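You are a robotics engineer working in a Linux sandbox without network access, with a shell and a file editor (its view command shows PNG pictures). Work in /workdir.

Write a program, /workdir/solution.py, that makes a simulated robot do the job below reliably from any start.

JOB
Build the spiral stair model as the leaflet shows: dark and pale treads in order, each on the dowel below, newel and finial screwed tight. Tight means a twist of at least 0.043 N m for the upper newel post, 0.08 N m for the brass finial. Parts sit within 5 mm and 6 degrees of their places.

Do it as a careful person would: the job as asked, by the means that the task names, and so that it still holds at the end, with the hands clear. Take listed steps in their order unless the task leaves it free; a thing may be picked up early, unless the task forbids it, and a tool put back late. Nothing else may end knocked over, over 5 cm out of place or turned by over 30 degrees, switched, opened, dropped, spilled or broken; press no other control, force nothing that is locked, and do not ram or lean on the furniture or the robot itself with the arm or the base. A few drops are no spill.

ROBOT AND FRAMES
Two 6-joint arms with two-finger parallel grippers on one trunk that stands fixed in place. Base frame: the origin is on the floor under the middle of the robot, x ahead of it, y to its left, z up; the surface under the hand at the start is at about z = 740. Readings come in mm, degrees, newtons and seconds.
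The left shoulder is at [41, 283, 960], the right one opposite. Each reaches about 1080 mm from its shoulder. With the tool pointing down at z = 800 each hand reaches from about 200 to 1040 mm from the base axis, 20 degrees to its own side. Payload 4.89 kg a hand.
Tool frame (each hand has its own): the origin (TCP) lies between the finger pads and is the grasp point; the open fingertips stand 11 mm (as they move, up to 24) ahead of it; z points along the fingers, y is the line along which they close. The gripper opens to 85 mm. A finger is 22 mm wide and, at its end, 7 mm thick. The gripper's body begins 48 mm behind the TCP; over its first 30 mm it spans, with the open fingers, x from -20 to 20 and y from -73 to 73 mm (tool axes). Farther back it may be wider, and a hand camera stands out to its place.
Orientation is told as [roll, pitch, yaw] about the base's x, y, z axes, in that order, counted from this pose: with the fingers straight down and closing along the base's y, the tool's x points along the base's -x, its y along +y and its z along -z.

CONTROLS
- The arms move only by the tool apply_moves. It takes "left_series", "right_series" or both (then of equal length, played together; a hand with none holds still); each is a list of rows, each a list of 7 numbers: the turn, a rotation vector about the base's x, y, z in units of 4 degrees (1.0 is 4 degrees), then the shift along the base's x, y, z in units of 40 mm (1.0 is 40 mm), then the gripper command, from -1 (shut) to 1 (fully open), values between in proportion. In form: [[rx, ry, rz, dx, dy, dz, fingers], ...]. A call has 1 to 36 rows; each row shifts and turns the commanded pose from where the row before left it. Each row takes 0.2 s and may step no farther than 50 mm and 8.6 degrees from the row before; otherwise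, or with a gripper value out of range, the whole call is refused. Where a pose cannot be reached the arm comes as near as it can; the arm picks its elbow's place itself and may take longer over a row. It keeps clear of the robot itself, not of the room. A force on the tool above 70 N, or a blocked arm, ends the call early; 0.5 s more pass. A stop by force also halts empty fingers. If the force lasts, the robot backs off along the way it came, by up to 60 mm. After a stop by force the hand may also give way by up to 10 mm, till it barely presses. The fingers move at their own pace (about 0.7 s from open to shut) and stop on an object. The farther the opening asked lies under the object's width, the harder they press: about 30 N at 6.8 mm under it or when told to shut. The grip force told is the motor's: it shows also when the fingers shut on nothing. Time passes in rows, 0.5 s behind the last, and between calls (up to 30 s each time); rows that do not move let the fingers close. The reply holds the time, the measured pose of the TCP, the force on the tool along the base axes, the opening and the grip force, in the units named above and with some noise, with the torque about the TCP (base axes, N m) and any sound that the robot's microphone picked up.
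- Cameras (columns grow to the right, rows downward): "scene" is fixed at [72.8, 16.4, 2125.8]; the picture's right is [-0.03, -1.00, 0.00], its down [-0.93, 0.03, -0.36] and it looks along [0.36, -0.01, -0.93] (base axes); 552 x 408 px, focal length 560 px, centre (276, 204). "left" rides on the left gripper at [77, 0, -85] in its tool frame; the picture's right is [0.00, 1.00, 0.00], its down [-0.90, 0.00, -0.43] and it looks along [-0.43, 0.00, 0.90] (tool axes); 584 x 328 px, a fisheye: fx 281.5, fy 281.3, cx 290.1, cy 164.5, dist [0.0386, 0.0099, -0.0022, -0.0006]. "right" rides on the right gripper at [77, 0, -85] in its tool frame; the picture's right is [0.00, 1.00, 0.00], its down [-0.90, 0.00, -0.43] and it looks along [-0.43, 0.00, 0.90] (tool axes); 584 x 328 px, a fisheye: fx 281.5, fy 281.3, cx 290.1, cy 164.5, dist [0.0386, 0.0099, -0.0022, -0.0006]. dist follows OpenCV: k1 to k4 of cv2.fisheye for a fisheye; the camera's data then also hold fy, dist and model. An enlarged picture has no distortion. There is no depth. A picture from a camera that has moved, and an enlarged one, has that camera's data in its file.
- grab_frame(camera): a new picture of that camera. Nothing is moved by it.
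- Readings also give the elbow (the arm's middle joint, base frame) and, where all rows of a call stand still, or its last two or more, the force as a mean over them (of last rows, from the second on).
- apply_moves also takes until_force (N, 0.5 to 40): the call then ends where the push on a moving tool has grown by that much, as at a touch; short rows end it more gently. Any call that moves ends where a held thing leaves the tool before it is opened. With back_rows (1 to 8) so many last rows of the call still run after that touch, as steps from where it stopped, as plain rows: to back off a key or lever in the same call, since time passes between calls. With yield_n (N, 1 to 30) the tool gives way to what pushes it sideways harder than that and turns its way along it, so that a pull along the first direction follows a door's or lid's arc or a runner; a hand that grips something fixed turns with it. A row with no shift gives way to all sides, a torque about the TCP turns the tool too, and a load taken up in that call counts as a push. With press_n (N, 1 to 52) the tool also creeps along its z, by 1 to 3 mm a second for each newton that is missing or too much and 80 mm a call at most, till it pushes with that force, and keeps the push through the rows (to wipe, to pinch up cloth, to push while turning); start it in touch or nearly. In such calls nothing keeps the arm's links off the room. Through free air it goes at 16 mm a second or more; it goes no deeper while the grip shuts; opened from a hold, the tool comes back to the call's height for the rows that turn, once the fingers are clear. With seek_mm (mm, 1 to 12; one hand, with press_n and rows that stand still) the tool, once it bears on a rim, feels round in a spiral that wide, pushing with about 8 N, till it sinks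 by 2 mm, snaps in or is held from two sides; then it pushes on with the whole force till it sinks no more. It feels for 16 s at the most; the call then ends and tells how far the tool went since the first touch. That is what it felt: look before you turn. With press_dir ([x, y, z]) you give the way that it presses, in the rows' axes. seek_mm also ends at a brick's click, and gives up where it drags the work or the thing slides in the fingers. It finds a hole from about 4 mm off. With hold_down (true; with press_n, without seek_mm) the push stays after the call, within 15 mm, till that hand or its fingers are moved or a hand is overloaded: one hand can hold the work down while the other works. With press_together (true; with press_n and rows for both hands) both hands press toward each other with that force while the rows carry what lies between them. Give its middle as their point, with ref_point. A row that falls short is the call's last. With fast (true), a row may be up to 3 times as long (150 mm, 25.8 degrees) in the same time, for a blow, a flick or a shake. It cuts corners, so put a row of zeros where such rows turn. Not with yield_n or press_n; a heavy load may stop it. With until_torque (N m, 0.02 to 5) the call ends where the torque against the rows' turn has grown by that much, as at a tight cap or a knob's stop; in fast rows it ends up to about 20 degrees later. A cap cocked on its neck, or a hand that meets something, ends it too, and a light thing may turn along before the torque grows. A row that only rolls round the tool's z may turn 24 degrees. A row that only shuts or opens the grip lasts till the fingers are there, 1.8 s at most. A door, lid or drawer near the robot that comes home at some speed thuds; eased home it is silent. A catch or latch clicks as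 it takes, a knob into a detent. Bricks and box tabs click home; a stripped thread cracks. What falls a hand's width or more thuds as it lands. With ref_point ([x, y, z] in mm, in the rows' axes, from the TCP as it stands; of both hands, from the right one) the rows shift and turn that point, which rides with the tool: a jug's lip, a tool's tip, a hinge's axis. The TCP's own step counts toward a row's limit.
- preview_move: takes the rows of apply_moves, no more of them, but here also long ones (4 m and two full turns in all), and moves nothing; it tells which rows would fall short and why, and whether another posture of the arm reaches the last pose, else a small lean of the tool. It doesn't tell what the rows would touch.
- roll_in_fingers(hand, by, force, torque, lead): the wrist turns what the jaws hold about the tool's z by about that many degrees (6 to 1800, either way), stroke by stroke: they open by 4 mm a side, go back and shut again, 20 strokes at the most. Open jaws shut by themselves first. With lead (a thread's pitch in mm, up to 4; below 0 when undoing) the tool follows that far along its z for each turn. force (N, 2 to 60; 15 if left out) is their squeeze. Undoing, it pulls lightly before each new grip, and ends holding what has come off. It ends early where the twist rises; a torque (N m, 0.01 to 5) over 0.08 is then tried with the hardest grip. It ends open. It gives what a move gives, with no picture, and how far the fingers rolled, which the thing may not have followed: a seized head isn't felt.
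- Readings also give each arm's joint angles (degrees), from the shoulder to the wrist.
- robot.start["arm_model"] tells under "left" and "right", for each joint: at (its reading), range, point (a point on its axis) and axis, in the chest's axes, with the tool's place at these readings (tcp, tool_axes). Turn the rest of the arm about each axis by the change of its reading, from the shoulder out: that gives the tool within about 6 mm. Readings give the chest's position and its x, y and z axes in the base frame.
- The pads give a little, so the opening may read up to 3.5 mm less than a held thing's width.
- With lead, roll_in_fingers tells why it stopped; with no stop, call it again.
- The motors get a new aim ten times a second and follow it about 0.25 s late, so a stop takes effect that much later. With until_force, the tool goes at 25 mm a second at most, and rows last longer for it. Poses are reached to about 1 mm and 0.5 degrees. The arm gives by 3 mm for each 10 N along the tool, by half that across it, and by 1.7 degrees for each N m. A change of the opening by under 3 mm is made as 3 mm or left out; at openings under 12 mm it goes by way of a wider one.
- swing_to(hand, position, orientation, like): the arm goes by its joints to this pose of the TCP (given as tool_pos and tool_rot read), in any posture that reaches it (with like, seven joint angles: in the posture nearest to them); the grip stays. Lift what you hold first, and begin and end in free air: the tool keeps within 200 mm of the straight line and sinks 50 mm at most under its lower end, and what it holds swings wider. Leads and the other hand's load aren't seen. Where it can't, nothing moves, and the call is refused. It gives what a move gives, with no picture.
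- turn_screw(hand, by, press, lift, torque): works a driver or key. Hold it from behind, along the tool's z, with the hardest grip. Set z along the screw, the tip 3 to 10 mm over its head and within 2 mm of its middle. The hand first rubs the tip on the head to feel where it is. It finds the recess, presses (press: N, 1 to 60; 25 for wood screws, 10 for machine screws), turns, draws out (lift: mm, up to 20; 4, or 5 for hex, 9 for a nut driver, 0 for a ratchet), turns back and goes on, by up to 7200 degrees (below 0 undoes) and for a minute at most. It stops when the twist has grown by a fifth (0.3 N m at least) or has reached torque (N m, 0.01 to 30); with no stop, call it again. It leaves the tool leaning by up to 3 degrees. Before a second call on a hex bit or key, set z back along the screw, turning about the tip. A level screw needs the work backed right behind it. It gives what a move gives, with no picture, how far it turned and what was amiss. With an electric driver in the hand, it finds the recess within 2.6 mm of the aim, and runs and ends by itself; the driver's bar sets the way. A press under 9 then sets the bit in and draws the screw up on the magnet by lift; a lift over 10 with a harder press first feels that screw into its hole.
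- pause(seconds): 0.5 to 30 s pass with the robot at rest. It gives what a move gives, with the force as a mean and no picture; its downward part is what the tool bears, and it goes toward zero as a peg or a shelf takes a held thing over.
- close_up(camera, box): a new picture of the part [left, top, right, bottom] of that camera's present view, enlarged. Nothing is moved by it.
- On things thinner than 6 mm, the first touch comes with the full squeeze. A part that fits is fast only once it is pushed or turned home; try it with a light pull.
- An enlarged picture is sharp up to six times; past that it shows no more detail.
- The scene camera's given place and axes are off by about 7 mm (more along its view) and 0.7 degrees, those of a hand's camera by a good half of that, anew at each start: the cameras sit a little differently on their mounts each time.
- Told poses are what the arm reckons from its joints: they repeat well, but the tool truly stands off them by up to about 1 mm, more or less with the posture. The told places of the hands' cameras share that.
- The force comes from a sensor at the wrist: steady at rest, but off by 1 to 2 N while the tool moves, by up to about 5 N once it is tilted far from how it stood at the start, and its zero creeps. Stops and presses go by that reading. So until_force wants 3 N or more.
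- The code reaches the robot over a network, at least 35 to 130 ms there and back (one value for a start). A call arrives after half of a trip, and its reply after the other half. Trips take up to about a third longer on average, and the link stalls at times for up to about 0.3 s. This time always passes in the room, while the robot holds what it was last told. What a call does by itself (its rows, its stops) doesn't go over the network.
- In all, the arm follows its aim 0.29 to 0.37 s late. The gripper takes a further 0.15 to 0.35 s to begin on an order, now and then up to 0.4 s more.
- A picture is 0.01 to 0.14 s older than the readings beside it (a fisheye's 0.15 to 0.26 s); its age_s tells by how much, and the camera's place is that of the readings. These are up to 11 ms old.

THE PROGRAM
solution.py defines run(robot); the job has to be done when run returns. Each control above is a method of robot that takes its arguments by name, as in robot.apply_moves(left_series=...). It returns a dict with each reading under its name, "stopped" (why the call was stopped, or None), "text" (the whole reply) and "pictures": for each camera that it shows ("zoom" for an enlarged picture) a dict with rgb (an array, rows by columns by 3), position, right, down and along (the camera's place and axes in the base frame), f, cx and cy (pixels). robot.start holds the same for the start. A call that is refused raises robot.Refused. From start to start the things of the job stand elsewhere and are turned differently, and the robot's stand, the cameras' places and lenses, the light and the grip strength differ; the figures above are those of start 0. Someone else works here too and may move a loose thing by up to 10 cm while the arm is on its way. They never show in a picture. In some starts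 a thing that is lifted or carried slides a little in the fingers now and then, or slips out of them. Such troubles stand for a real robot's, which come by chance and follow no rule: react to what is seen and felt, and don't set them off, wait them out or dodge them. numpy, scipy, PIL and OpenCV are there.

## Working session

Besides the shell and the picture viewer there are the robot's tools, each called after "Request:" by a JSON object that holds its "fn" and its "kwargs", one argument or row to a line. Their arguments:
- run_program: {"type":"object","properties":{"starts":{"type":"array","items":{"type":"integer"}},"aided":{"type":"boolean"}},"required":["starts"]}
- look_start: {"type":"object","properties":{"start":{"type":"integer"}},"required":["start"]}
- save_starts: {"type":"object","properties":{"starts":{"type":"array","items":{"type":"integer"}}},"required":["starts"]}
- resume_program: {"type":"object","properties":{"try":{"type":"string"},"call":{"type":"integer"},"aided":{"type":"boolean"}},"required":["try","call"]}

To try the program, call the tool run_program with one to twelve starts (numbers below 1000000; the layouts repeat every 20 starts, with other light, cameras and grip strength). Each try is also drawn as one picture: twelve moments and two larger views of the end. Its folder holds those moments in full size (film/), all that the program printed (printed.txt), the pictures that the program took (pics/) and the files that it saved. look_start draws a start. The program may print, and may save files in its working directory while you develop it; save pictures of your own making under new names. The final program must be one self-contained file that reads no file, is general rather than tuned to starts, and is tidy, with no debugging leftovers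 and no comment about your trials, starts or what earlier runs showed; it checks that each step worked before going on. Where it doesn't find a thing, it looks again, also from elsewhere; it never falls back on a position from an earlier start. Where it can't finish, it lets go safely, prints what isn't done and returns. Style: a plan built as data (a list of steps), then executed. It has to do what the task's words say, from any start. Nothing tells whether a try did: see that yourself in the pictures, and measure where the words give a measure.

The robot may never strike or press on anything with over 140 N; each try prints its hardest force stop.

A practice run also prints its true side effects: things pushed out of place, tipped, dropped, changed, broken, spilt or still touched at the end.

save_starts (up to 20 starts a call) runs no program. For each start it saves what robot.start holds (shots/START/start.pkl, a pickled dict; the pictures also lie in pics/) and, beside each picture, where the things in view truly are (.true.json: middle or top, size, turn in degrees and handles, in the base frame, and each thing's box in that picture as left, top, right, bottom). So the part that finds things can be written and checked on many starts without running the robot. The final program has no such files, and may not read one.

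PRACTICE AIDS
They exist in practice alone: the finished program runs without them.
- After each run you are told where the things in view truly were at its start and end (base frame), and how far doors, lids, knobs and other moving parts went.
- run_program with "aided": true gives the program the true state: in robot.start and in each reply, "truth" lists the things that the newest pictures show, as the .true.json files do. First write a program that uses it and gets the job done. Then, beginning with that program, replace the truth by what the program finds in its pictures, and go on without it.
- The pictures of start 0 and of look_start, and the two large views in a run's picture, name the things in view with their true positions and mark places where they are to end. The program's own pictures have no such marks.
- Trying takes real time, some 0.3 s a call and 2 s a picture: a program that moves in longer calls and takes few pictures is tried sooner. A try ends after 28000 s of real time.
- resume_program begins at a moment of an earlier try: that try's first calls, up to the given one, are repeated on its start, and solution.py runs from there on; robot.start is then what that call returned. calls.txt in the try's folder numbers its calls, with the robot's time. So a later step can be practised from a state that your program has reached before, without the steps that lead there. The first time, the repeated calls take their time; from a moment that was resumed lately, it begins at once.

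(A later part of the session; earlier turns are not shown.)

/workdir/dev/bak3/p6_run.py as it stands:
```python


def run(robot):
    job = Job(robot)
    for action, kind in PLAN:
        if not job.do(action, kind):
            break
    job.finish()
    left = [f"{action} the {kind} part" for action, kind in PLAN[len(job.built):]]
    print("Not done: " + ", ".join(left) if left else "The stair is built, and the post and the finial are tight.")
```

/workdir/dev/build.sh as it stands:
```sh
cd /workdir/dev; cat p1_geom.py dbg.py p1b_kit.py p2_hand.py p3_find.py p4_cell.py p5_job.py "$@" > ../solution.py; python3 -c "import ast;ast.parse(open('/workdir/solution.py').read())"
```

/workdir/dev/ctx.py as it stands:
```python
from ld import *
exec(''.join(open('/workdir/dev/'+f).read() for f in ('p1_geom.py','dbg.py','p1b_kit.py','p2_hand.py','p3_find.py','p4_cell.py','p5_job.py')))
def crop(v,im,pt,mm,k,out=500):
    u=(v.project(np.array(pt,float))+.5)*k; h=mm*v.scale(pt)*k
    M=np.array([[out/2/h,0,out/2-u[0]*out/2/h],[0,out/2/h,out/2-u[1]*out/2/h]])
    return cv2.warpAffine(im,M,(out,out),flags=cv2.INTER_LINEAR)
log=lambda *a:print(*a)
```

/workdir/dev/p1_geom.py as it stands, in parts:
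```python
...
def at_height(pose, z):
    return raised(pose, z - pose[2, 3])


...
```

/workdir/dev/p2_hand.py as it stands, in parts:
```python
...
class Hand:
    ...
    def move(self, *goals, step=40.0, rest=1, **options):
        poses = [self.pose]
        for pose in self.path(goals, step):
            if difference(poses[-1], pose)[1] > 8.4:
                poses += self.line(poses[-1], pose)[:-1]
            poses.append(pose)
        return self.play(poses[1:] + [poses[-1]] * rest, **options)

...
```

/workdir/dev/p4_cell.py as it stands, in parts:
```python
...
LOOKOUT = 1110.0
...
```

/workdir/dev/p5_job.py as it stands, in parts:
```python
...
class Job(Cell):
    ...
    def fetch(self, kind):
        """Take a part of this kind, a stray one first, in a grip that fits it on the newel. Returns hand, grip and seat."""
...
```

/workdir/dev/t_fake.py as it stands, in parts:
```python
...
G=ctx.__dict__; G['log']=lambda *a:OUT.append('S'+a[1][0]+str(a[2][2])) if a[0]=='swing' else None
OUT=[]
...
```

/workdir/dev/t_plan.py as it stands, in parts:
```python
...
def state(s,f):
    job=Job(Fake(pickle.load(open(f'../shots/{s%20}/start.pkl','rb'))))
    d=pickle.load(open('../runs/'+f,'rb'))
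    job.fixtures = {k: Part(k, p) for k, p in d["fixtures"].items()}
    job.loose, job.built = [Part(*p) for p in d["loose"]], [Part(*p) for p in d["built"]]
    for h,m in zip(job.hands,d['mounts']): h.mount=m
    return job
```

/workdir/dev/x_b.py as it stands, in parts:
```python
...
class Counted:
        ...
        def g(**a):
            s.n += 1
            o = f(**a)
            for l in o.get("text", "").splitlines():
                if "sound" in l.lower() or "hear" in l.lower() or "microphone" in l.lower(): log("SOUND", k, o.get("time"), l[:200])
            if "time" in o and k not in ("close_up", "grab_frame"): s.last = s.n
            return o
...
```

```bash
cd /workdir/dev; cat p3_find.py
```

```text
# ---------------------------------------------------------------- finding things on the table

CELL = 2.0
CHART_X, CHART_Y = np.arange(150, 1200, CELL), np.arange(-750, 750, CELL)
FLAT = (9, 9, 0.3, 0.1, 0.1, 12)
AREAS = {"brass": (250, 2500), "wood": (500, 12000)}


def tints(view):
    """Redness, blueness and brightness of each pixel, as logarithms counted from the table's green."""
    light = np.log(view.smooth + 3)
    tint = np.stack([light[..., 0] - light[..., 1], light[..., 2] - light[..., 1], light[..., 1]], -1)
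    green = (tint[..., 0] < -0.15) & (tint[..., 1] > -0.25) & (tint[..., 2] > 3.6)
    return tint - (np.median(tint[green], axis=0) if green.sum() > 500 else np.float32([-0.31, -0.03, 4.6]))


def materials(tint):
    red, blue, light = np.moveaxis(tint, -1, 0)
    table = (red < 0.15) & (blue > -0.25)
    brass = (blue < -0.52) & (red < 0.5 - 0.3 * blue)
    plain = ~table & (blue > -0.16) & (red < 0.43)
    cherry = ~brass & (red > 0.73)
    return {"table": table, "brass": brass, "grey": plain & (light < 0.15), "paper": plain & (light > 0.15),
            "cherry": cherry, "tread": ~(table | brass | plain | cherry), "wood": ~(table | brass | plain)}


class Chart:
    """A map of the table: for each material, the share of the views that show it at each place."""

    def __init__(self, views, z):
        self.z = z
        places = np.stack(np.broadcast_arrays(CHART_X[:, None], CHART_Y, z), -1)
        votes, count = {}, 0
        for view in views:
            seen = view.shows(places)
            count = count + seen
            for name, there in materials(view.sample(view.project(places), tints(view))).items():
                votes[name] = votes.get(name, 0) + (there & seen)
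        self.unseen = count == 0
        self.share = {name: np.float32(v / np.maximum(count, 1)) for name, v in votes.items()}

    @staticmethod
    def cells(points):
        return (np.asarray(points)[..., :2] - [CHART_X[0], CHART_Y[0]]) / CELL

    def at(self, name, points):
        i, j = np.clip(np.round(self.cells(points)), 0, [len(CHART_X) - 1, len(CHART_Y) - 1]).astype(int).T
        return self.share[name][i, j]

    def on_table(self, xy):
        """Whether this place lies well within the table's rim."""
        green = cv2.morphologyEx(np.uint8(self.share["table"] > 0.7), cv2.MORPH_OPEN, np.ones((9, 9), np.uint8))
        return green.any() and cv2.pointPolygonTest(cv2.convexHull(cv2.findNonZero(green)), tuple(self.cells(xy)[::-1]), True) * CELL > 25

    def search(self, field, outline, yaws, least, most, around=None):
        """Poses at which the outline lies on the field, with none of it (or with `around`) next to the outline."""
        middle = (outline.max(0) + outline.min(0)) / 2
        half = int(np.linalg.norm(outline - middle, axis=1).max() / CELL) + 9
        scores = []
        for yaw in yaws:
            inside = np.zeros((2 * half + 1,) * 2, np.uint8)
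            corners = carry(level((0, 0, 0), yaw), outline - middle)[:, 1::-1] / CELL + half
            cv2.fillPoly(inside, [np.int32(np.round(corners))], 1)
            distance = cv2.distanceTransform(1 - inside, cv2.DIST_L2, 3) * CELL
            ring = (distance > 5) & (distance < 13)
            score = cv2.filter2D(field, -1, np.float32(inside / inside.sum() - (around is None) * ring / ring.sum()))
            scores.append(score if around is None else score * cv2.filter2D(around, -1, np.float32(ring / ring.sum())))
        best, which, found = np.max(scores, axis=0), np.argmax(scores, axis=0), []
        while len(found) < most and best.max() > least:
            i, j = np.unravel_index(best.argmax(), best.shape)
            found.append(level((CHART_X[i], CHART_Y[j], self.z), yaws[which[i, j]]) @ frame(-middle))
            taken = self.cells(carry(found[-1], outline))[:, ::-1]
            cv2.polylines(best, [np.int32(taken)], True, 0, 12)
            cv2.fillPoly(best, [np.int32(taken)], 0)
        return found

    def blobs(self, name, smallest, largest):
        """Middle and long direction of each patch of that material with an area between these (square mm)."""
        mask = cv2.morphologyEx(np.uint8(self.share[name] > 0.45), cv2.MORPH_CLOSE, np.ones((3, 3), np.uint8))
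        count, labels = cv2.connectedComponents(mask)
        for label in range(1, count):
            i, j = np.nonzero(labels == label)
            if smallest < len(i) * CELL ** 2 < largest:
                xy = np.c_[CHART_X[i], CHART_Y[j]]
                long = np.linalg.eigh(np.cov(xy.T))[1][:, 1]
                yield xy.mean(0), float(np.degrees(np.arctan2(long[1], long[0])))


def best_views(views, points, count=2):
    """The views that show these points whole and most nearly from above."""
    def merit(view):
        return view.shows(points).mean() + 0.3 * unit(view.pose[:3, 3] - points.mean(0))[2]
    ranked = sorted(views, key=merit, reverse=True)
    return ranked[:1] + [view for view in ranked[1:count] if view.shows(points).all()]


def slack_of(part):
    """How far a part that is at rest may be from its supposed pose, in its own axes."""
    if part.astray():
        return 3, 3, 3, 2, 2, 2
    if not part.upright():
        return 0.1, 9, 9, 25, 0.05 if part.kind == "post" else 1, 0.01
    return {"post": (3, 3, 0.7, 1, 1, 0.01), "finial": FLAT[:5] + (0.01,), "collar": FLAT[:5] + (0.01,)}.get(part.kind, FLAT)


def enough(kind):
    """The share of a part's edges that a close look has to confirm; the finial mirrors what is round it."""
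    return 0.28 if kind == "finial" else 0.45


def best_fit(views, guesses, reaches=(8, 6, 4, 2, 1)):
    """Of several guesses at a part at rest, the one that the pictures confirm best, and that share."""
    fits = [fit_model(views, MODELS[part.kind], part.pose, slack_of(part), reaches) for part in guesses]
    best = int(np.argmax([share for _, share in fits]))
    return Part(guesses[best].kind, fits[best][0]), fits[best][1]


def shade_of(view, pose):
    """Whether the tread at this pose is dark or pale."""
    spots = carry(pose, grid([12, 20, 28, 60, 70, 80], [-8, 0, 8], [0]))
    spots = spots[view.shows(spots) | (np.arange(len(spots)) < 3)]
    red, blue, light = np.median(view.sample(view.project(spots), tints(view)), axis=0)
    return "pale" if light - 3 * (red + blue) > -0.68 else "dark"


def blueness(view, pose, points):
    return float(np.median(view.sample(view.project(carry(pose, points)), tints(view))[:, 1]))


def lacks_dowel(view, pose):
    """Whether the place of this tread's dowel is in view and shows no brass, as on an underside."""
    dowel, wood = DOWEL + rod(1.0, 2, 4), grid([15, 25, 60, 70], [-6, 0, 6], [0])
    contrast = blueness(view, pose, wood) - blueness(view, pose, dowel)
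    log("dowel?", contrast) if contrast < 0.6 else None
    return view.shows(carry(pose, dowel)).all() and contrast < 0.42


def end_for_end(part):
    about = frame(part.middle())
    return Part(part.kind, about @ level((0, 0, 0), 180) @ inv(about) @ part.pose)


def fit_brass(view, middle, yaw, floor, long):
    """Fit the collar, the finial or, if it may be so long, the lying post to a patch of brass."""
    reaches = (7, 5, 3, 2, 1, 0.6)
    part, share = best_fit([view], [resting("collar", middle, yaw, STANDING, floor)], reaches)
    if share > 0.6:
        return part, share
    ways = [("finial", 0, STANDING)] + list(product(["finial"] + long * ["post"], (0, 180), [LYING]))
    part, share = best_fit([view], [resting(kind, middle, yaw + end, way, floor) for kind, end, way in ways], reaches)
    if part.kind != "post":
        return part, share
    beside_stud = grid([0], [-4.5, 4.5], np.linspace(4, STUD - 2, 5))
    return best_fit([view], [max((part, end_for_end(part)), key=lambda way: blueness(view, way.pose, beside_stud))], reaches)


def find_flat_parts(views):
    """The treads and the landing, where they lie flat on the table."""
    chart, found = Chart(views, TABLE + 9), []
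    for kind, material, most in (("pale", "tread", 18), ("landing", "cherry", 3)):
        for pose in chart.search(chart.share[material], OUTLINES[kind], np.arange(0, 360, 7.5), 0.4, most):
            guess = Part(kind, at_height(pose, TABLE + THICK))
            if chart.on_table(guess.middle()[:2]):
                seen = best_views(views, carry(guess.pose, OUTLINES[kind]), 1)
                part, share = best_fit(seen, [guess, end_for_end(guess)])
                log("flat", kind, part.pose[:2, 3], share) if share < 0.75 else None
                if share > 0.6:
                    found.append(Part(shade_of(seen[0], part.pose), part.pose) if kind == "pale" else part)
    return found


def find_standing_post(views, stand):
    """The post, if it stands on the table or, which takes less proof, in its stand."""
    field = cv2.GaussianBlur(np.mean([Chart(views, TABLE + z).share["brass"] for z in (35, 60, 85, 105)], axis=0), (0, 0), 1.5)
    i, j = np.unravel_index(field.argmax(), field.shape)
    log("standing post", CHART_X[i], CHART_Y[j], field.max())
    post = resting("post", (CHART_X[i], CHART_Y[j]), 0, floor=TABLE + 3)
    housed = stand and np.linalg.norm((post.pose - stand.pose)[:2, 3]) < 15
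    return [post] if field.max() > (0.45 if housed else 0.65) else []


def find_unknown(views, material):
    """Things of this material on the table or the plinth; a close look has to tell what they are and how they lie."""
    chart = Chart(views, TABLE + 14)
    return [Part(material, level([*xy, TABLE], yaw)) for xy, yaw in chart.blobs(material, *AREAS[material]) if chart.on_table(xy)]


def find_fixtures(views):
    """The plinth (its yaw is known only up to a quarter turn), the post's stand and the leaflet."""
    top, floor, found = Chart(views, PLINTH_TOP), Chart(views, TABLE), []
    grey, footprint = (chart.share["grey"] + 0.7 * chart.share["brass"] for chart in (top, floor))
    for pose in top.search(grey + 0.7 * top.share["wood"], PLINTH, np.arange(0, 90, 5.0), 0.45, 1, top.share["table"]):
        found.append(best_fit(best_views(views, carry(pose, PLINTH)), [Part("plinth", pose)])[0])
    for pose in top.search((grey + footprint) / 2, STAND, np.arange(0, 90, 10.0), 0.45, 1, top.share["table"]):
        guesses = [Part("stand", shifted(at_height(pose, STAND_TOP), by)) for by in polar(4.0, np.arange(0, 360, 90))]
        found.append(best_fit(best_views(views, carry(pose, STAND)), guesses, (5, 3, 2, 1))[0])
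    ahead = np.roll(floor.share["table"], int(14 / CELL), axis=0)
    strip = np.array([[0, -1, 0], [8, -1, 0], [8, 1, 0], [0, 1, 0]]) * [1, LEAFLET_WIDTH / 2, 1]
    found += [Part("leaflet", pose) for pose in floor.search(floor.share["paper"] * ahead, strip, np.arange(-40, 41, 2.0), 0.2, 1)]
    return found


def fit_near(views, part, reach, slack, model=None):
    """Fit a part near its supposed pose; if that fails, from guesses round it."""
    reaches = (reach, 0.7 * reach, 0.4 * reach, 1.2, 0.7, 0.5)
    best = (part, 0.0)
    for shift in [np.zeros(3)] + list(polar(1.4 * reach, np.arange(0, 360, 60))):
        pose, share = fit_model(views, model or MODELS[part.kind], shifted(part.pose, shift), slack, reaches)
        best = max(best, (Part(part.kind, pose), share), key=lambda fit: fit[1])
        if share > 0.75:
            break
    return best


def fit_mount(fits, pose, start):
    """The camera's correction and the part's, six numbers each, that agree with all views; and the typical miss."""
    slack = np.array([5, 5, 5, 0.6, 0.6, 0.6, 20, 20, 0.7, 0.2, 0.2, 10])

    def errors(x):
        return np.concatenate([misses(view, matches, pose @ nudge(x[6:]), view.told @ nudge(x[:6])) for view, matches in fits])

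    rough = least_squares(lambda x: np.r_[errors(x), x / slack], start).x
    best = least_squares(lambda x: np.r_[errors(x) / np.sqrt(1 + errors(x) ** 2 / 0.3), x / slack], rough).x
    return best, float(np.percentile(np.abs(errors(best)), 75))


def fit_stray(views, kind, xy, floor, known):
    """Fit a tread or landing that lies any way up near this place, on the floor or on other things, and is none of the known."""
    chart, fits = Chart([views[0].without(part.body() for part in known)], floor + 20), []
    field = np.where(chart.unseen, np.float32(0.3), chart.share["wood"])
    wall = np.array([[-16, -9, 0], [92, -9, 0], [92, 9, 0], [-16, 9, 0]])
    for outline, rolls in ((OUTLINES[kind], (0, 180)), (wall, (90, -90))):
        for place in chart.search(field, outline, np.arange(0, 180 if rolls[0] else 360, 5.0), 0.25, 2):
            middle = carry(place, (outline.max(0) + outline.min(0)) / 2)
            for roll, end, (rise, pitch) in product(rolls, (0, 180), ((0, 0), (0, 13), (0, -13), (18, 0))):
                if np.linalg.norm(middle[:2] - xy) < 60:
                    guess = resting(kind, middle, yaw_of(place) + end, turn("y", pitch) @ turn("x", roll), floor + rise)
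                    pose, share = fit_model(views, SOLIDS[kind], guess.pose, (9, 9, 9, 15, 10, 10), (8, 6, 4, 2, 1))
                    fits.append((Part(kind, pose), share))
    fresh = [fit for fit in fits if all(np.linalg.norm(fit[0].middle() - part.middle()) > 10 for part in known)]
    return max(fresh, key=lambda fit: fit[1], default=(None, 0.0))


def fit_in_hand(view, part, hand_pose):
    """Fit a held part. The pads leave it free to slide along them and to pitch, but hardly anything else."""
    heading = part.pose if part.kind in OUTLINES else part.pose @ level((0, 0, 0), yaw_of(inv(part.pose) @ hand_pose))
    pads = hand_pose @ frame((0, 0, 12))
    best, slack = (part, 0.0), (1.5, 1, 0.7, 0.15, 1.0, 3 if part.kind in OUTLINES else 0.01)
    for pitch in (0, 8, -8, 16, -16, 28, -28, 42, -42):
        guess = Part(part.kind, pads @ frame(axes=turn("y", pitch)) @ inv(pads) @ heading)
        best = max(best, fit_near([view], guess, 3, np.add(slack, [0, 0, 0, 0, 3 * bool(pitch), 0])), key=lambda fit: fit[1])
        if best[1] > 0.6:
            break
    return Part(part.kind, best[0].pose @ inv(heading) @ part.pose), best[1]


def fit_newel(view, pose, stud):
    """Find the newel by the four rims on its top. Returns the shift from this pose, and how well they show."""
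    shifts = grid(np.arange(-5, 5, 0.12), np.arange(-5, 5, 0.12), [0])
    light = np.log(cv2.GaussianBlur(view.rgb, (0, 0), 0.12 * view.scale(pose[:3, 3])) + 15)
    score = -0.003 * np.sum(shifts ** 2, axis=1)
    for radius, z in ((6.0, -1.0), (5.2, 0), (3.0, stud - 1.2), (2.0, stud)):
        rims = [carry(pose, polar(radius + by, np.arange(0, 360, 10), z)) for by in (-0.2, 0.2)]
        inner, outer = (view.sample(view.project(shifts[:, None] + rim), light) for rim in rims)
        score += np.mean(np.tanh(np.linalg.norm(inner - outer, axis=2) / 0.25), axis=1) / 4
    return shifts[score.argmax()], float(score.max())


def newel_top(pose, shoulder):
    """The body of what stands of the newel above this pose."""
    return carry(at_height(pose, shoulder), np.r_[rod(6.5, min(pose[2, 3] - shoulder, 0), 0), rod(3.5, 0, LOWER_STUD)])


def fit_on_newel(view, guesses, shoulder):
    """Of several guesses at a part on the newel, the one that the picture confirms best, and that share."""
    kind, fits = guesses[0].kind, []
    model = Turned(POST_PROFILE, (-50, STUD)) if kind == "post" else MODELS[kind]
    for guess in guesses:
        covers = [newel_top(guess.pose, shoulder)] if isinstance(model, Faces) and guess.pose[2, 3] < shoulder + LOWER_STUD else []
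        fits.append(fit_model([view.without(covers)], model, guess.pose, (0.7, 0.7, 3, 0.3, 0.3, 4 if kind in OUTLINES else 0.01)))
    pose, share = max(fits, key=lambda fit: fit[1])
    return Part(kind, pose), share
```

```bash
cd /workdir/dev; cat p4_cell.py
```

```text
# ---------------------------------------------------------------- the table, and moving about over it

LOOKOUT = 1110.0
SURVEY = [(450, 400, 15), (740, 400, 8), (700, 120, 5), (450, 120, 15)]
SURVEY_AGAIN = [(360, 560, 15), (680, 560, 15), (780, 280, -8), (620, 0, -8), (360, 100, 15)]
CALIBRATION = [(0, 0, 190, 0), (0, 0, 310, 110), (0, 0, 310, -110), (90, 0, 190, 0), (-90, 0, 190, 0), (0, 25, 190, 0)]
HOVER = 45.0
CROSSING = TABLE + 110.0
MARGIN = 18.0
UPWARD = list(grid([0], [0], [0, 30, 60, 90, 120, 160, 200, 250, 300]))
SIDEWARD = list(polar(110.0, np.arange(0, 360, 45), np.array([[0], [80], [160], [260]])).reshape(-1, 3))


class Cell:
    """The two hands and what is known of the things round them.

    The plinth's frame has its x along the first tread. The play of the dowels lets the top step turn from its place
    by twist; built parts are kept in the plinth's frame turned by that much.
    feared holds places where a lost part may be, doubted those where a part was not found as it should be.
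    """

    def __init__(self, robot):
        readings = dict(robot.start)
        self.hands = [Hand(robot, side, readings) for side in ("left", "right")]
        self.fixtures, self.loose, self.built, self.feared, self.doubted = {}, [], [], [], []
        self.twist = 0.0

    @property
    def plinth(self):
        return self.fixtures["plinth"]

    @property
    def footing(self):
        return self.plinth.pose @ level((0, 0, 0), self.twist)

    def stair(self):
        return [Part(part.kind, self.footing @ part.pose) for part in self.built]

    def top_step(self):
        return [part for part in self.stair() if part.kind in OUTLINES][-1]

    def has(self, kind):
        return any(part.kind == kind for part in self.built)

    def shoulder(self):
        return UPPER_SHOULDER if self.has("post") else LOWER_SHOULDER

    def tip(self):
        return self.shoulder() + (STUD if self.has("post") else LOWER_STUD)

    def missing(self, kinds):
        """How many parts of these kinds are neither built in nor known to lie about."""
        return sum(kind in kinds for _, kind in PLAN) - sum(part.kind in kinds for part in self.built + self.loose)

    def model_bodies(self):
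        """The bodies of the newel and of what is built on it."""
        return [carry(self.plinth.pose, rod(10, 0, self.tip() - PLINTH_TOP))] + [part.body() for part in self.stair()]

    def obstacles(self, but=None):
        parts = list(self.fixtures.values()) + self.loose + self.stair() + self.feared
        return np.concatenate([[[0, 0, -1e3]]] + [part.body() for part in parts if part is not but])

    # ---- travel

    def room(self, hand, pose, points):
        """The least room round the hand and what it holds."""
        room = hand.clearance(pose, points, hand.gap)
        if hand.held:
            body = BODIES[hand.held.kind]
            room = min(room, box_distance(carry(inv(pose @ hand.hold), points), np.array([[body.min(0), body.max(0)]])),
                       carry(pose @ hand.hold, body)[:, 2].min() - TABLE)
        return room

    def clear(self, hand, start, goal, points, least):
        return all(self.room(hand, pose, points) > least for pose in hand.line(start, goal, 25))

    def exits(self, hand, pose, lowest, offsets, points):
        """Poses in free air that a straight line joins to this one, each with its cost."""
        least = np.clip(self.room(hand, pose, points) - 1.5, -1, 10)
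        ends = [(np.abs(by).sum(), shifted(at_height(pose, max(pose[2, 3], lowest)), by)) for by in offsets]
        return [(cost, end) for cost, end in ends if self.room(hand, end, points) > MARGIN and self.clear(hand, pose, end, points, least)]

    def way(self, hand, start, goal, offsets):
        """The lowest clear way: out into free air, across and in. Empty if there is none."""
        points = self.obstacles()
        lowest = CROSSING if np.linalg.norm((goal - start)[:2, 3]) > 60 else min(start[2, 3], goal[2, 3])
        pairs = product(*(self.exits(hand, pose, lowest, offsets, points) for pose in (start, goal)))
        for (_, out), (_, into) in sorted(pairs, key=lambda pair: pair[0][0] + pair[1][0])[:300]:
            if self.clear(hand, out, into, points, MARGIN):
                return [out, into, goal]
        return []

    def route(self, hand, goal):
        """A clear way to the goal; where there is no direct one, by way of a pose high over the hand's side of the table."""
        home = tool((450, 330 * hand.sign, LOOKOUT), 0)
        for stops, offsets in product(([goal], [home, goal]), (UPWARD, UPWARD + SIDEWARD)):
            ways = [self.way(hand, a, b, offsets) for a, b in zip([hand.pose] + stops, stops)]
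            if all(ways):
                return sum(ways, [])
        raise Trouble(f"the {hand.side} hand has no clear way")

    def travel(self, hand, goal):
        for other in self.hands:
            if other is not hand:
                self.park(other)
        stopped = hand.move(*self.route(hand, goal))
        if hand.held and stopped:
            hand.feel()
            hand.check_hold()
        if stopped or difference(hand.pose, goal)[0] > 6:
            raise Trouble(f"the {hand.side} hand was stopped on its way")

    def park(self, hand):
        goal = tool((360, 540 * hand.sign, LOOKOUT), 0)
        if difference(hand.pose, goal)[0] > 20:
            hand.move(*self.route(hand, goal))

    def nearest_hands(self, point):
        return sorted(self.hands, key=lambda hand: -hand.sign * point[1])

    # ---- looking

    def look(self, points, distance, leans=(22, 5, -12), yaws=ROUND_YAWS, hands=None):
        """An enlarged picture of these points, from the first viewpoint that a hand can take."""
        middle, obstacles = (points.max(0) + points.min(0)) / 2, self.obstacles()
        for farther in (0, 50, 110, 180):
            for lean in leans:
                for hand in hands or self.nearest_hands(middle):
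                    for yaw in yaws:
                        pose = looking_at(middle, distance + farther, yaw, lean)
                        if hand.arm.reaches(pose) and self.room(hand, pose, obstacles) > 22:
                            self.travel(hand, pose)
                            return hand.zoom(points)
        raise Trouble("no viewpoint is within reach")

    def survey(self, spots):
        views = []
        for hand, (x, y, lean) in product(self.hands, spots):
            self.travel(hand, tool((x, y * hand.sign, LOOKOUT), 0, lean))
            if hand.opening < 85:
                hand.jaws(85)
            views.append((hand, hand.enlarge((126, 0, 454, 328))))
        return views

    def take_stock(self, survey):
        """Work out from the survey's pictures where everything is."""
        for hand, view in survey:
            view.pose = view.told @ hand.mount
        views = [view for _, view in survey]
        found = {part.kind: part for part in find_fixtures(views)}
        if "plinth" not in found:
            raise Trouble("the plinth is not to be seen")
        if self.built:
            turns = [found["plinth"].pose @ level((0, 0, 0), yaw) for yaw in (0, 90, 180, 270)]
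            found["plinth"].pose = min(turns, key=lambda pose: difference(pose, self.plinth.pose)[1])
        self.fixtures.update(found)
        views = [view.without(self.model_bodies() + [part.body() for part in [found.get("leaflet")] if part]) for view in views]
        self.loose = [part for part in find_flat_parts(views) if all(np.linalg.norm(part.middle() - at) > 30 for at in self.doubted)]
        self.doubted = []
        views = [view.without(handrails(self.loose)) for view in views]
        if not self.has("post"):
            self.loose += find_standing_post(views, self.fixtures.get("stand"))
        views = [view.without([carry(part.pose, rod(11, -POST_LENGTH, STUD)) for part in self.loose if part.kind == "post"]) for view in views]
        self.loose += find_unknown(views, "brass")
        if self.missing(OUTLINES) > 0:
            sides = [carry(self.plinth.pose, [a, b, a - 24 * UP, b - 24 * UP]) for a, b in zip(PLINTH, np.roll(PLINTH, 1, axis=0))]
            self.loose += find_unknown([view.without(sides + [part.body() for part in self.loose]) for view in views], "wood")
        log("stock", " ".join(part.kind[:2] for part in self.loose))

    def calibrate(self, hand):
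        """Find how the camera sits on the hand, from several views of one tread."""
        treads = [part for part in self.loose if part.kind in SHADES]
        points = self.obstacles()
        for part in sorted(treads, key=lambda part: np.linalg.norm(part.middle()[:2] - [520, 280 * hand.sign]))[:3]:
            start, fits, six, spread = part.pose, [], np.zeros(12), 1.0
            for yaw, lean, distance, aside in CALIBRATION:
                pose = shifted(looking_at(part.middle(), distance, yaw, lean), (0, aside, 0))
                while self.room(hand, pose, points) < 22 and pose[2, 3] < LOOKOUT:
                    pose = shifted(pose, -20 * pose[:3, :3] @ CAMERA_LOOKS)
                self.travel(hand, pose)
                view = hand.zoom(part.body(), 1.4)
                seen, share = fit_near([view], part, 8, (9, 9, 5, 0.5, 0.5, 9))
                log("cal", hand.side, seen.pose[:3, 3], share) if share < 0.8 else None
                if share > 0.6:
                    fits.append((view, match_edges(view, MODELS[part.kind], seen.pose, 0.5)[0]))
                    six, spread = fit_mount(fits, start, six)
                    hand.mount, part.pose = nudge(six[:6]), start @ nudge(six[6:])
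            log("mount", hand.side, six[:6], len(fits), spread)
            if len(fits) >= len(CALIBRATION) - 1 and spread < 0.3:
                return
            hand.mount = np.eye(4)
        raise Trouble(f"the {hand.side} camera could not be calibrated")

    def measure_plinth(self):
        """Look straight down on the plinth; while that is bare, turn its frame to the dowel. False if it is not there."""
        view = self.look(carry(self.plinth.pose, 1.08 * PLINTH), 340)
        seen, share = fit_near([view.without(self.model_bodies())], self.plinth, 6, FLAT)
        log("plinth by plinth", (inv(self.plinth.pose) @ seen.pose)[:3, 3], yaw_of(inv(self.plinth.pose) @ seen.pose), share)
        if share < 0.45:
            return False
        turns = [level((*seen.pose[:2, 3], PLINTH_TOP), yaw_of(seen.pose) + yaw) for yaw in ((0,) if self.built else (0, 90, 180, 270))]
        dowel = HOLE + grid([-1, 0, 1], [-1, 0, 1], [5])
        self.plinth.pose = max(turns, key=lambda pose: np.median(view.sample(view.project(carry(pose, dowel)), tints(view))[:, 0]))
        return True

    def measure_twist(self):
        """Look straight down on the top step, which also tells where the newel is. False if it is not there."""
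        top = self.top_step()
        view = self.look(carry(top.pose, 1.25 * OUTLINES[top.kind]), 240)
        view = view.without([newel_top(top.pose, self.shoulder())] + [part.body() for part in self.stair() if part.kind in ("collar", "finial")])
        guesses = [Part(top.kind, top.pose @ level((0, 0, 0), yaw)) for yaw in (0, 5, -5)]
        seen, share = max((fit_near([view.without(handrails([guess]))], guess, 6, FLAT) for guess in guesses), key=lambda fit: fit[1])
        log("plinth by", top.kind, (inv(top.pose) @ seen.pose)[:3, 3], yaw_of(inv(top.pose) @ seen.pose), share, "twist was", self.twist)
        if share < 0.45:
            return False
        self.plinth.pose = level((*seen.pose[:2, 3], PLINTH_TOP), yaw_of(self.plinth.pose))
        self.twist += yaw_of(inv(top.pose) @ seen.pose)
        return True

    def floor_at(self, xy):
        return PLINTH_TOP if np.abs(carry(inv(self.plinth.pose), [*xy, 0])[:2]).max() < PLINTH.max() else TABLE

    def identify_brass(self, thing):
        """Look closely at a brass thing. Returns the part that it is, or None."""
        xy, long = thing.pose[:2, 3], self.missing(["post"]) > 0
        floor = self.floor_at(xy)
        view = self.look(rod(70 if long else 32, 0, 20) + [*xy, floor], 200).without(self.model_bodies())
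        for middle, yaw in Chart([view], floor + 11).blobs("brass", *AREAS["brass"]):
            if np.linalg.norm(middle - xy) < 25:
                part, share = fit_brass(view, middle, yaw, floor, long)
                log("brass", part.kind, part.pose[:3, 3], part.pose[:3, 2], share)
                if share > 0.45:
                    return part
        return None

    def identify_wood(self, thing):
        """Look at a wooden thing from above and from three sides. Returns the part that it is, or None."""
        xy = thing.pose[:2, 3]
        points = rod(75, 0, 40) + [*xy, self.floor_at(xy)]
        views = [self.look(points, 260)]
        views += [self.look(points, 240, (-8, 5), [yaw + by for by in (0, 25, -25, 50, -50)]) for yaw in (0, 120, -120)]
        views = [view.without(self.model_bodies()) for view in views]
        log("wood at", xy, "t", self.hands[0].readings["time"])
        kinds = [kind for kind, like in (("pale", SHADES), ("landing", ["landing"])) if self.missing(like) > 0]
        known = [part for part in self.loose if part.kind in OUTLINES]
        part, share = max((fit_stray(views, kind, xy, self.floor_at(xy), known) for kind in kinds), key=lambda fit: fit[1])
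        log("wood", part and part.kind, part and part.pose[:3, 3], part and part.pose[2, :3], share)
        if share < 0.45:
            return None
        return Part(shade_of(views[0], part.pose), part.pose) if part.kind in SHADES else part

    def identify(self, kind):
        """Look closely at unknown things for as long as a wooden part, or a brass one of this kind, is missing."""
        for number, thing in enumerate(self.loose):
            if thing.kind == "wood" and self.missing(OUTLINES) > 0:
                self.loose[number] = self.identify_wood(thing) or Part("unknown", thing.pose)
            elif thing.kind == "brass" and kind in DIAMETER and self.missing([kind]) > 0:
                self.loose[number] = self.identify_brass(thing) or thing
        if self.missing(OUTLINES) <= 0:
            self.loose = [part for part in self.loose if part.kind not in ("wood", "unknown")]

    def measure_post(self, post):
        """Measure a standing post from two sides. False if it is not there."""
        middle = carry(post.pose, rod(14, -POST_LENGTH + 20, STUD))
        views = [self.look(middle, 260, (-15, 0), [yaw + by for by in (0, 30, -30, 180)]) for yaw in (-45, 45)]
        seen, share = fit_near(views, post, 6, (6, 6, 2.5, 3, 3, 0.01), Turned(POST_PROFILE, (-90, STUD)))
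        log("post", seen.pose[:3, 3] - post.pose[:3, 3], tilt_of(seen.pose), share)
        post.pose = seen.pose
        return share > 0.5

    def inspect(self, hand, part):
        """Measure a part closely, from where the hand stands."""
        view = hand.zoom(part.body(), 1.3)
        flat = part.kind in OUTLINES
        seen, share = fit_near([view], part, 5 if flat else 3, slack_of(part), SOLIDS[part.kind] if part.astray() else None)
        log("inspect", part.kind, seen.pose[:3, 3] - part.pose[:3, 3], difference(seen.pose, part.pose)[1], share)
        other = part.kind in SHADES and (shade_of(view, seen.pose) != part.kind or (part.upright() and lacks_dowel(view, seen.pose)))
        if other or share < (0.65 if flat and not part.astray() else enough(part.kind)):
            self.doubted.append(part.middle())
            raise Trouble(f"the {part.kind} part is not where it was")
        if part.kind != "post" or not part.upright():
            part.pose = seen.pose

    # ---- taking and putting

    @staticmethod
    def can_hold(hand, pose, grip, points, rises=(0, HOVER)):
        """Whether the hand can hold a part that has this pose, and come and go from above."""
        poses = [backed(pose @ grip.pose, rise) for rise in rises]
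        return all(hand.arm.reaches(pose, 4.0) and hand.clearance(pose, points, grip.opening) > 2.5 for pose in poses)

    def free_spots(self, kind, points):
        """Middles of empty patches of the table where a part may be put down."""
        reach = np.ptp(BODIES[kind][:, :2], axis=0).max() / 2 + 35
        spots = sorted(grid(np.arange(400, 841, 55), np.arange(-440, 441, 55)), key=lambda xy: np.hypot(xy[0] - 520, abs(xy[1]) - 230))
        return [xy for xy in spots if np.linalg.norm(points[:, :2] - xy, axis=1).min() > reach]

    def pick(self, hand, part, grip):
        hand.jaws(grip.opening)
        self.travel(hand, backed(part.pose @ grip.pose, HOVER + 15 * (part.kind == "post" and part.upright())))
        self.inspect(hand, part)
        goal = part.pose @ grip.pose
        if hand.move(backed(goal, HOVER - 5), backed(goal, 12), step=5, until_force=8) or hand.move(goal, step=2.5, until_force=6):
            hand.move(backed(hand.pose, HOVER), step=10)
            self.doubted.append(part.middle())
            raise Trouble(f"the fingers met something at the {part.kind} part")
        hand.settle(goal, 0.8)
        hand.jaws(0)
        log("grip", hand.side, grip.name, hand.gap)
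        hand.held, hand.hold = part, inv(hand.pose) @ part.pose
        self.loose.remove(part)
        if abs(hand.gap - grip.width) > min(4, grip.width / 2):
            self.let_go(hand, grip.opening)
            raise Trouble(f"the {part.kind} part is not in the fingers")

    @staticmethod
    def let_go(hand, opening):
        hand.jaws(opening)
        hand.held = hand.hold = None
        hand.move(backed(hand.pose, HOVER), step=12)

    def put_down(self, hand, pose):
        part, width = Part(hand.held.kind, pose), hand.gap
        goal = pose @ inv(hand.hold)
        self.travel(hand, raised(goal, HOVER))
        zero = hand.feel()
        if hand.sink(hand.height - HOVER + 8, zero, 5, 6):
            hand.sink(hand.height - 12, zero, 1.5, 4)
        log("put down", hand.pose[:3, 3] - goal[:3, 3])
        self.let_go(hand, width + 11)
        self.loose.append(Part("wood", level([*part.middle()[:2], TABLE], 0)) if part.astray() else part)

    def push_clear(self, part):
        """Push a part a little way over the table with shut fingers, to where it has the most room."""
        body, points = part.body(), self.obstacles(part)
        for yaw in sorted(range(0, 360, 15), key=lambda yaw: -sum(cdist(body + polar(by, yaw), points).min() for by in (6, 25)))[:13]:
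            way = level([*part.middle()[:2], TABLE + 3 + fingertip(0)], yaw)
            behind = carry(inv(way), body)[:, 0].min() - 18
            for aside, spin, hand in product((0, 10, -10), (0, 90, -90, 180), self.nearest_hands(part.middle())):
                start, middle, end = (way @ tool((behind + by, aside, 0), spin) for by in (0, 20, 40))
                poses = raised(start, HOVER), start, middle, end, raised(end, HOVER)
                if all(hand.arm.reaches(pose, 4.0) and hand.clearance(pose, points, 0) > 2.5 for pose in poses):
                    hand.jaws(0)
                    self.travel(hand, poses[0])
                    if not hand.move(start, step=4, until_force=6):
                        hand.move(end, step=3, until_force=8)
                    hand.move(raised(hand.pose, HOVER), step=8)
                    log("pushed", part.kind, hand.side, yaw, aside, spin)
                    return
```

```bash
cd /workdir/dev; cat p5_job.py p6_run.py; cat x_run.py | tail -15; cat fk.sh
```

```text
# ---------------------------------------------------------------- the job

TORQUE = {"post": 0.09, "finial": 0.14}
THREAD = {"post": 4.0, "finial": 6.0}
PITCH = 1.0
TRIES = 8
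STRADDLE_PLAY = 3.2
ASIDE = [(x, side * y, 0) for x, y in ((-36, 0), (-46, 0), (-20, 42), (-42, 22), (-20, 53), (0, 60)) for side in (1, -1)[:1 + bool(y)]]
AIMS = [np.zeros(3)] * 2 + list(polar(1.2, np.arange(0, 360, 90)))


class Job(Cell):
    """Carries out the plan's steps."""

    def __init__(self, robot):
        super().__init__(robot)
        self.tried, self.ready, self.troubles = [], False, (Trouble, robot.Refused)

    def step(self, number):
        """Where a tread or the landing is to end; the lowest is number 0."""
        return self.footing @ level((0, 0, (number + 1) * THICK), number * STEP_ANGLE)

    def seats(self, kind):
        """Where the next part, of this kind, is to end; a round one may end at any yaw."""
        if kind in OUTLINES:
            return [self.step(sum(part.kind in OUTLINES for part in self.built))]
        return [level((*self.plinth.pose[:2, 3], COLLAR_TOP if kind == "collar" else UPPER_SHOULDER), yaw) for yaw in ROUND_YAWS]

    def prepare(self, spots):
        for hand in self.hands:
            hand.move(at_height(hand.pose, LOOKOUT))
        survey = self.survey(spots)
        self.take_stock(survey)
        for hand in self.hands:
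            self.calibrate(hand)
        self.take_stock(survey)
        if not self.measure_plinth():
            raise Trouble("the plinth is not where it was")
        self.ready = True
        self.make_way()

    # ---- choosing

    def takes(self, part, grips, points):
        for grip in grips:
            for hand in self.nearest_hands(part.middle()):
                failed = any(hand is other and max(difference(part.pose @ grip.pose, pose)) < 4 for other, pose in self.tried[-2:])
                if not failed and self.can_hold(hand, part.pose, grip, points):
                    yield hand, grip

    def sighting_pose(self, hand, kind, grip, seat, points):
        """A tool pose that has the held part beside the newel's tip and both in the camera's view, or None."""
        over = at_height(seat, self.tip() + DEPTH[kind] + 22)
        tip = rod(7.5, self.shoulder(), self.tip()) + [*seat[:2, 3], 0]
        for aside in ASIDE:
            place = shifted(over, turn("z", yaw_of(over @ grip.pose)) @ aside)
            pose = place @ grip.pose
            if all(hand.arm.reaches(at, 2.0) and hand.clearance(at, points, grip.width) > 10 for at in (over @ grip.pose, pose)):
                if hand.would_see(pose, grip.width, tip, [Part(kind, place).body()]):
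                    return pose
        return None

    def first_move(self, part, detours, points):
        """Hand, grip and goal of the first move that brings the part to its seat, by way of so many places on the table."""
        if not detours:
            for hand, grip in self.takes(part, fitting_grips(part), points):
                for seat in self.seats(part.kind):
                    lift = self.tip() + DEPTH[part.kind] - seat[2, 3]
                    if self.can_hold(hand, seat, grip, points, (0, lift / 2, lift)):
                        if self.sighting_pose(hand, part.kind, grip, seat, points) is not None:
                            return hand, grip, seat
            return None
        if detours == 2 and (part.upright() or part.kind in OUTLINES):
            return None
        takes = list(islice(self.takes(part, moving_grips(part), points), 4))
        for xy, yaw in product(self.free_spots(part.kind, points)[:24] if takes else [], ROUND_YAWS):
            for hand, grip in takes:
                there = resting(part.kind, xy, yaw, grip.attitude if detours == 1 else LYING)
                if self.can_hold(hand, there.pose, grip, points):
                    if self.first_move(resting(part.kind, xy, yaw) if detours == 1 else there, detours - 1, points):
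                        return hand, grip, there.pose
                    break
        return None

    def take(self, part, hand, grip):
        self.tried.append((hand, part.pose @ grip.pose))
        self.pick(hand, part, grip)

    def shift(self, part, hand, grip, goal):
        self.take(part, hand, grip)
        self.lift(hand)
        self.put_down(hand, goal)

    def make_way(self):
        """Move aside the parts that the growing stair would shut in."""
        for kind in ("collar", "finial"):
            self.identify(kind)
        steps = [kind for _, kind in PLAN if kind in OUTLINES]
        stair = np.concatenate([Part(kind, self.step(number)).body() for number, kind in enumerate(steps)])
        for part in [part for part in self.loose if part.kind in MODELS and part.kind != "post" and not part.astray()]:
            points = self.obstacles(part)
            if not any(self.takes(part, moving_grips(part), np.r_[points, stair])):
                moves = (self.first_move(part, detours, points) for detours in (1, 2))
                move = next(filter(None, moves), None)
                log("make way", part.kind, move is not None)
                if move:
                    self.shift(part, *move)

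    def fetch(self, kind):
        """Take a part of this kind, a stray one first, in a grip that fits it on the newel. Returns hand, grip and seat."""
        for _ in range(5):
            self.identify(kind)
            parts = [part for part in self.loose if part.kind == kind]
            if kind == "post" and parts and parts[0].upright() and parts[0].pose[2, 3] < LOWER_SHOULDER and not self.measure_post(parts[0]):
                self.loose.remove(parts[0])
                continue
            parts.sort(key=lambda part: np.linalg.norm(part.middle() - self.plinth.pose[:3, 3]))
            choices = sorted(product(parts, range(3)), key=lambda choice: (not choice[0].astray(), choice[1]))
            moves = ((part, detours, self.first_move(part, detours, self.obstacles(part))) for part, detours in choices)
            part, detours, move = next((found for found in moves if found[2]), (None, 0, None))
            if move is None:
                break
            if not detours:
                self.take(part, *move[:2])
                return move
            self.shift(part, *move)
        self.tried = []
        for part in [part for part in self.loose if part.kind == kind and part.middle()[2] < TABLE + 30][:1]:
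            if not any(self.takes(part, moving_grips(part), self.obstacles(part))):
                self.push_clear(part)
        raise Trouble(f"no {kind} part is to be had")

    # ---- fitting

    def over_newel(self, hand):
        return np.linalg.norm((hand.pose @ hand.hold - self.plinth.pose)[:2, 3]) < 10

    def lift(self, hand):
        """Lift the held part off the table, or off the newel."""
        if self.over_newel(hand):
            stopped = hand.move(raised(hand.pose, max(self.tip() + 15 - hand.height, 1)), step=4, until_force=12)
        else:
            stopped = hand.move(raised(hand.pose, HOVER), step=8)
        hand.check_hold()
        if stopped:
            raise Trouble(f"the {hand.held.kind} part could not be lifted")
        self.feared = []

    def sight(self, hand, grip, seat):
        """With the part held beside the newel's tip, measure both from the same place. Returns the corrected seat."""
        kind = hand.held.kind
        newel = level((*self.plinth.pose[:2, 3], self.shoulder()), 0)
        pose = self.sighting_pose(hand, kind, grip, seat, self.obstacles())
        if pose is None:
            raise Trouble(f"the {kind} part cannot be brought to the newel in this grip")
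        self.travel(hand, pose)
        held = Part(kind, hand.pose @ hand.hold)
        seen, share = fit_in_hand(hand.zoom(held.body()[BODIES[kind][:, 0] < 75], 1.3), held, hand.pose)
        by, sure = fit_newel(hand.zoom(carry(newel, rod(12, 0, STUD))), newel, self.tip() - self.shoulder())
        log("sight", (inv(held.pose) @ seen.pose)[:3, 3], Rotation.from_matrix((inv(held.pose) @ seen.pose)[:3, :3]).as_rotvec(degrees=True), share, "newel", by[:2], sure)
        if share > 0.45:
            hand.hold = inv(hand.pose) @ seen.pose
        if share <= 0.45 or max(difference(inv(hand.hold), grip.pose)) > 7:
            raise Trouble(f"the {kind} part has shifted in the fingers")
        if sure < 0.42:
            raise Trouble("the newel is not where it was")
        self.plinth.pose = shifted(self.plinth.pose, by)
        return shifted(seat, by)

    def approach(self, hand, seat, z):
        """Bring the held part over the newel and its underside down to z. Returns the force on the free hand."""
        def with_underside_at(height):
            return at_height(seat, height + DEPTH[hand.held.kind]) @ inv(hand.hold)

        above = with_underside_at(self.tip() + 4)
        self.feared = self.places_on_newel(hand.held.kind)
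        hand.move(at_height(above, hand.pose[2, 3]), above, step=20)
        hand.settle(above)
        zero = hand.feel()
        hand.check_hold()
        if z < self.tip() and not hand.move(with_underside_at(z), step=2.5, until_force=6):
            hand.settle(with_underside_at(z))
        return zero

    def lower(self, hand, seat, zero):
        """Slide the held part down the newel and onto the dowel. False if it does not come down to its seat."""
        bottom, axis = seat[2, 3] - DEPTH[hand.held.kind], frame(seat[:3, 3])
        log("on", (inv(seat) @ hand.pose @ hand.hold)[:2, 3])
        for twist in (2, -4, 6, -8, None):
            if hand.sink(bottom + DOWEL_HEIGHT + 2, zero, 4, 14):
                hand.sink(bottom - 3, zero, 1.5, 7)
            log("seat", hand.height - bottom)
            if twist is None or not bottom + 3 < hand.height < bottom + DOWEL_HEIGHT + 4:
                break
            hand.move(raised(hand.pose, 4), axis @ level((0, 0, 4), twist) @ inv(axis) @ hand.pose, step=4)
        return hand.height < bottom + 3

    def release(self, hand, grip, seat):
        """Let go of a part on the newel, and see that it sits in its place."""
        kind = hand.held.kind
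        self.let_go(hand, grip.opening)
        part = Part(kind, seat)
        seen, share = fit_on_newel(hand.zoom(part.body()[BODIES[kind][:, 2] > -50], 1.3), [part], self.shoulder())
        log("placed", (inv(seat) @ seen.pose)[:3, 3], yaw_of(inv(seat) @ seen.pose), tilt_of(inv(seat) @ seen.pose), share)
        if share < enough(kind) or max(difference(seen.pose, seat)) > 4.5:
            raise Trouble(f"the {kind} part does not sit in its place")
        self.count_in(part)

    def count_in(self, part):
        self.built.append(Part(part.kind, inv(self.footing) @ part.pose))
        self.tried, self.feared = [], []

    def stack(self, kind):
        hand, grip, seat = self.fetch(kind)
        for aim in AIMS:
            self.lift(hand)
            seat = self.sight(hand, grip, seat)
            zero = self.approach(hand, shifted(seat, aim), self.shoulder() + 3)
            if hand.sink(self.shoulder() - 4, zero, 1.5, 7) and self.lower(hand, seat, zero):
                return self.release(hand, grip, seat)
            log("missed", hand.height - self.shoulder())
        raise Trouble(f"the {kind} part does not go down to its seat")

    def set_on_stud(self, hand, grip, seat):
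        """Lower the held part over the stud till its thread bears. Returns the corrected seat."""
        caught = self.shoulder() + THREAD[hand.held.kind] + 2.6
        for aim in AIMS:
            self.lift(hand)
            seat = self.sight(hand, grip, seat)
            zero = self.approach(hand, shifted(seat, aim), self.tip())
            hand.sink(self.shoulder(), zero, 1.0, 5)
            if hand.height > caught:
                log("too high", hand.height - self.shoulder(), hand.pose[:3, 3])
                hand.seek()
            if hand.height < caught:
                return seat
        raise Trouble(f"the {hand.held.kind} part does not go on the stud")

    def screw(self, kind):
        """Roll the part home. Fingers that roll on past the thread's end are slipping: then squeeze harder and ask for less."""
        hand, grip, seat = self.fetch(kind)
        turns_left = 1.0
        if not self.over_newel(hand):
            seat, turns_left = self.set_on_stud(hand, grip, seat), THREAD[kind] / PITCH
        log("caught", (inv(seat) @ hand.pose @ hand.hold)[:3, 3])
        self.feared = self.places_on_newel(kind)
        for _ in range(12):
            squeeze, share = (15, 1.0) if turns_left > -0.4 else (40, 0.75)
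            stopped = hand.roll(by=360, lead=PITCH, force=squeeze, torque=share * TORQUE[kind])
            hand.check_hold()
            turns_left -= hand.readings["fingers rolled"] / 360
            if "rose to the torque" in (stopped or "") and hand.readings["fingers rolled"] < 60 and turns_left <= 1:
                log("tight", hand.height - seat[2, 3] + DEPTH[kind])
                return self.release(hand, grip, seat)
            hand.move(tool((*seat[:2, 3], hand.pose[2, 3]), yaw_of(hand.pose @ frame(axes=DOWN))), step=2)
        raise Trouble(f"the {kind} part does not come tight")

    def swing(self):
        """Turn the top step to its place between open fingers, by way of a little past it, which draws the lower ones along.

        False if it is out of reach.
        """
        top, side = self.top_step(), np.sign(self.twist)
        angles = np.array([self.twist, -self.twist / 3 - side * STRADDLE_PLAY, side * STRADDLE_PLAY, 0]) - self.twist
        for hand, grip in self.takes(top, straddling_grips(top.kind), self.obstacles()):
            start, *poses = [top.pose @ level((0, 0, 0), angle) @ grip.pose for angle in angles]
            if all(hand.arm.reaches(pose, 2.0) for pose in poses):
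                hand.jaws(grip.opening)
                self.travel(hand, backed(start, HOVER))
                if not (hand.move(start, step=4, until_force=6) or hand.move(*poses, step=2, rest=2, until_force=8)):
                    self.twist = 0.0
                log("swing", hand.side, grip.name, angles, self.twist)
                hand.move(backed(hand.pose, HOVER), step=8)
                return True
        return False

    def align(self, _):
        """Bring the steps back into line where screwing has made them creep round."""
        self.measure_plinth()
        for swings_left in (2, 1, 0):
            if not self.measure_twist():
                raise Trouble("the top step is not where it was")
            if abs(self.twist) < 1.5 or not swings_left or not self.swing():
                break
        if abs(self.twist) > 4.5:
            raise Trouble("the steps do not come into line")

    # ---- second tries

    def places_on_newel(self, kind):
        seat = self.seats(kind)[0]
        return [Part(kind, at_height(seat, z)) for z in np.arange(seat[2, 3], self.tip() + DEPTH[kind] + 3, 5)]

    def unload(self, hand):
        """Put what the hand holds back where it was taken from; failing that, let go of it."""
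        hand.feel()
        if hand.held and hand.gap > 2.5 and hand.opening == 0:
            try:
                if self.over_newel(hand):
                    self.lift(hand)
                self.put_down(hand, self.resting_place(hand))
            except self.troubles as trouble:
                print(trouble)
        if hand.held:
            self.let_go(hand, hand.gap + 11)
        if self.ready and np.linalg.norm((hand.pose - self.plinth.pose)[:2, 3]) < 60:
            hand.move(raised(hand.pose, max(self.shoulder() + 55 - hand.pose[2, 3], 0)), step=12)

    def resting_place(self, hand):
        part, points = hand.held, self.obstacles()
        if not (part.kind == "post" and part.upright()) and np.linalg.norm((part.pose - self.plinth.pose)[:2, 3]) > 60:
            return part.pose
        for xy in self.free_spots(part.kind, points):
            for yaw in ROUND_YAWS:
                pose = resting(part.kind, xy, yaw).pose
                if all(hand.clearance(raised(pose, rise) @ inv(hand.hold), points, hand.gap + 11) > 2.5 for rise in (0, HOVER)):
                    return pose
        raise Trouble(f"there is no room to put the {part.kind} part down")

    def search_newel(self, kind):
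        """See whether a part was left on the newel; it is either in its place or to be taken again."""
        places = self.feared = self.places_on_newel(kind)
        view = self.look(np.r_[places[0].body(), places[-1].body()], 260, (-5, 8, 22))
        yaws = (0, 7, -7) if kind in OUTLINES else (0,)
        seen, share = fit_on_newel(view, [Part(kind, part.pose @ level((0, 0, 0), yaw)) for part in places for yaw in yaws], self.shoulder())
        log("on newel?", (inv(places[0].pose) @ seen.pose)[:3, 3], difference(seen.pose, places[0].pose)[1], share)
        self.feared = []
        if share > enough(kind) + 0.1 and seen.pose[2, 3] > places[0].pose[2, 3] - 5:
            self.loose = [part for part in self.loose if part.kind != "wood" and (part.kind != kind or kind in SHADES)]
            if kind not in TORQUE and max(difference(seen.pose, places[0].pose)) < 3.5:
                self.count_in(places[0])
            else:
                self.loose.append(seen)

    def recover(self, kind, spots):
        for hand in self.hands:
            self.unload(hand)
        self.take_stock(self.survey(spots))
        if not (self.built and self.measure_twist() or self.measure_plinth()):
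            raise Trouble("the plinth is not where it was")
        if self.feared:
            self.search_newel(kind)
        else:
            self.make_way()

    def do(self, action, kind):
        """Carry out one step; after each trouble, look at everything again and try anew."""
        done = len(self.built)
        for attempt in range(TRIES):
            try:
                spots = SURVEY + SURVEY_AGAIN * (attempt > 1)
                if not self.ready:
                    self.prepare(spots)
                elif attempt:
                    self.recover(kind, spots)
                if len(self.built) == done:
                    getattr(self, action)(kind)
                return True
            except self.troubles as trouble:
                log("!! TROUBLE", trouble, "t", self.hands[0].readings["time"])
                print(f"{trouble}; looking again")
        return False

    def finish(self):
        for hand in self.hands:
            try:
                self.unload(hand)
                self.park(hand)
            except self.troubles as trouble:
                print(trouble)


def run(robot):
    job, left = Job(robot), list(PLAN)
    while left and job.do(*left[0]):
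        left.pop(0)
    job.finish()
    print("Not done: " + ", ".join(f"{action} ({kind})" for action, kind in left) if left else "The stair is built and screwed tight.")
    robot = Counted(robot)
    if "left" not in robot.start["pictures"] or "right" not in robot.start["pictures"]:
        robot.start["pictures"] = {c: robot.grab_frame(camera=c)["pictures"][c] for c in ("left", "right")}
    return Job(robot)
def run(robot):
    job = begin(robot)
    first = 0
    if RESUME:
        load(job, "/workdir/runs/" + RESUME); job.ready = True
        first = len(job.built) + (len(job.built) > 7)
    for action, kind in PLAN[first:UPTO]:
        if not job.do(action, kind):
            print("gave up at", len(job.built)); break
        if action != "align": save(job, len(job.built))
    job.finish()
export OMP_NUM_THREADS=1 OPENBLAS_NUM_THREADS=1; (python3 t_fake.py $1 0 1 2 3 4 5 6 7 8 9 > /tmp/a.txt 2>&1 &  python3 t_fake.py $1 10 11 12 13 14 15 16 17 18 19 > /tmp/b.txt 2>&1; wait); cat /tmp/a.txt /tmp/b.txt
```

```bash
cd /workdir/dev; cat > t23.py <<'E'
from t_fake import *
G['log']=print
_mg=G['moving_grips']
G['moving_grips']=lambda part:[g for g in _mg(part) if g.name[0] not in (20,5)]
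job=state(153,'026_start153/state15.pkl'); job.ready=True
for h in job.hands: h.want=0; h.move(at_height(h.pose,LOOKOUT))
try: job.fetch('finial')
except Trouble as t: print(t)
print(OUT)
E
timeout 500 python3 t23.py; sh build.sh x_b.py
```

```text
pushed finial right 105 -10 0
no finial part is to be had
[]
```

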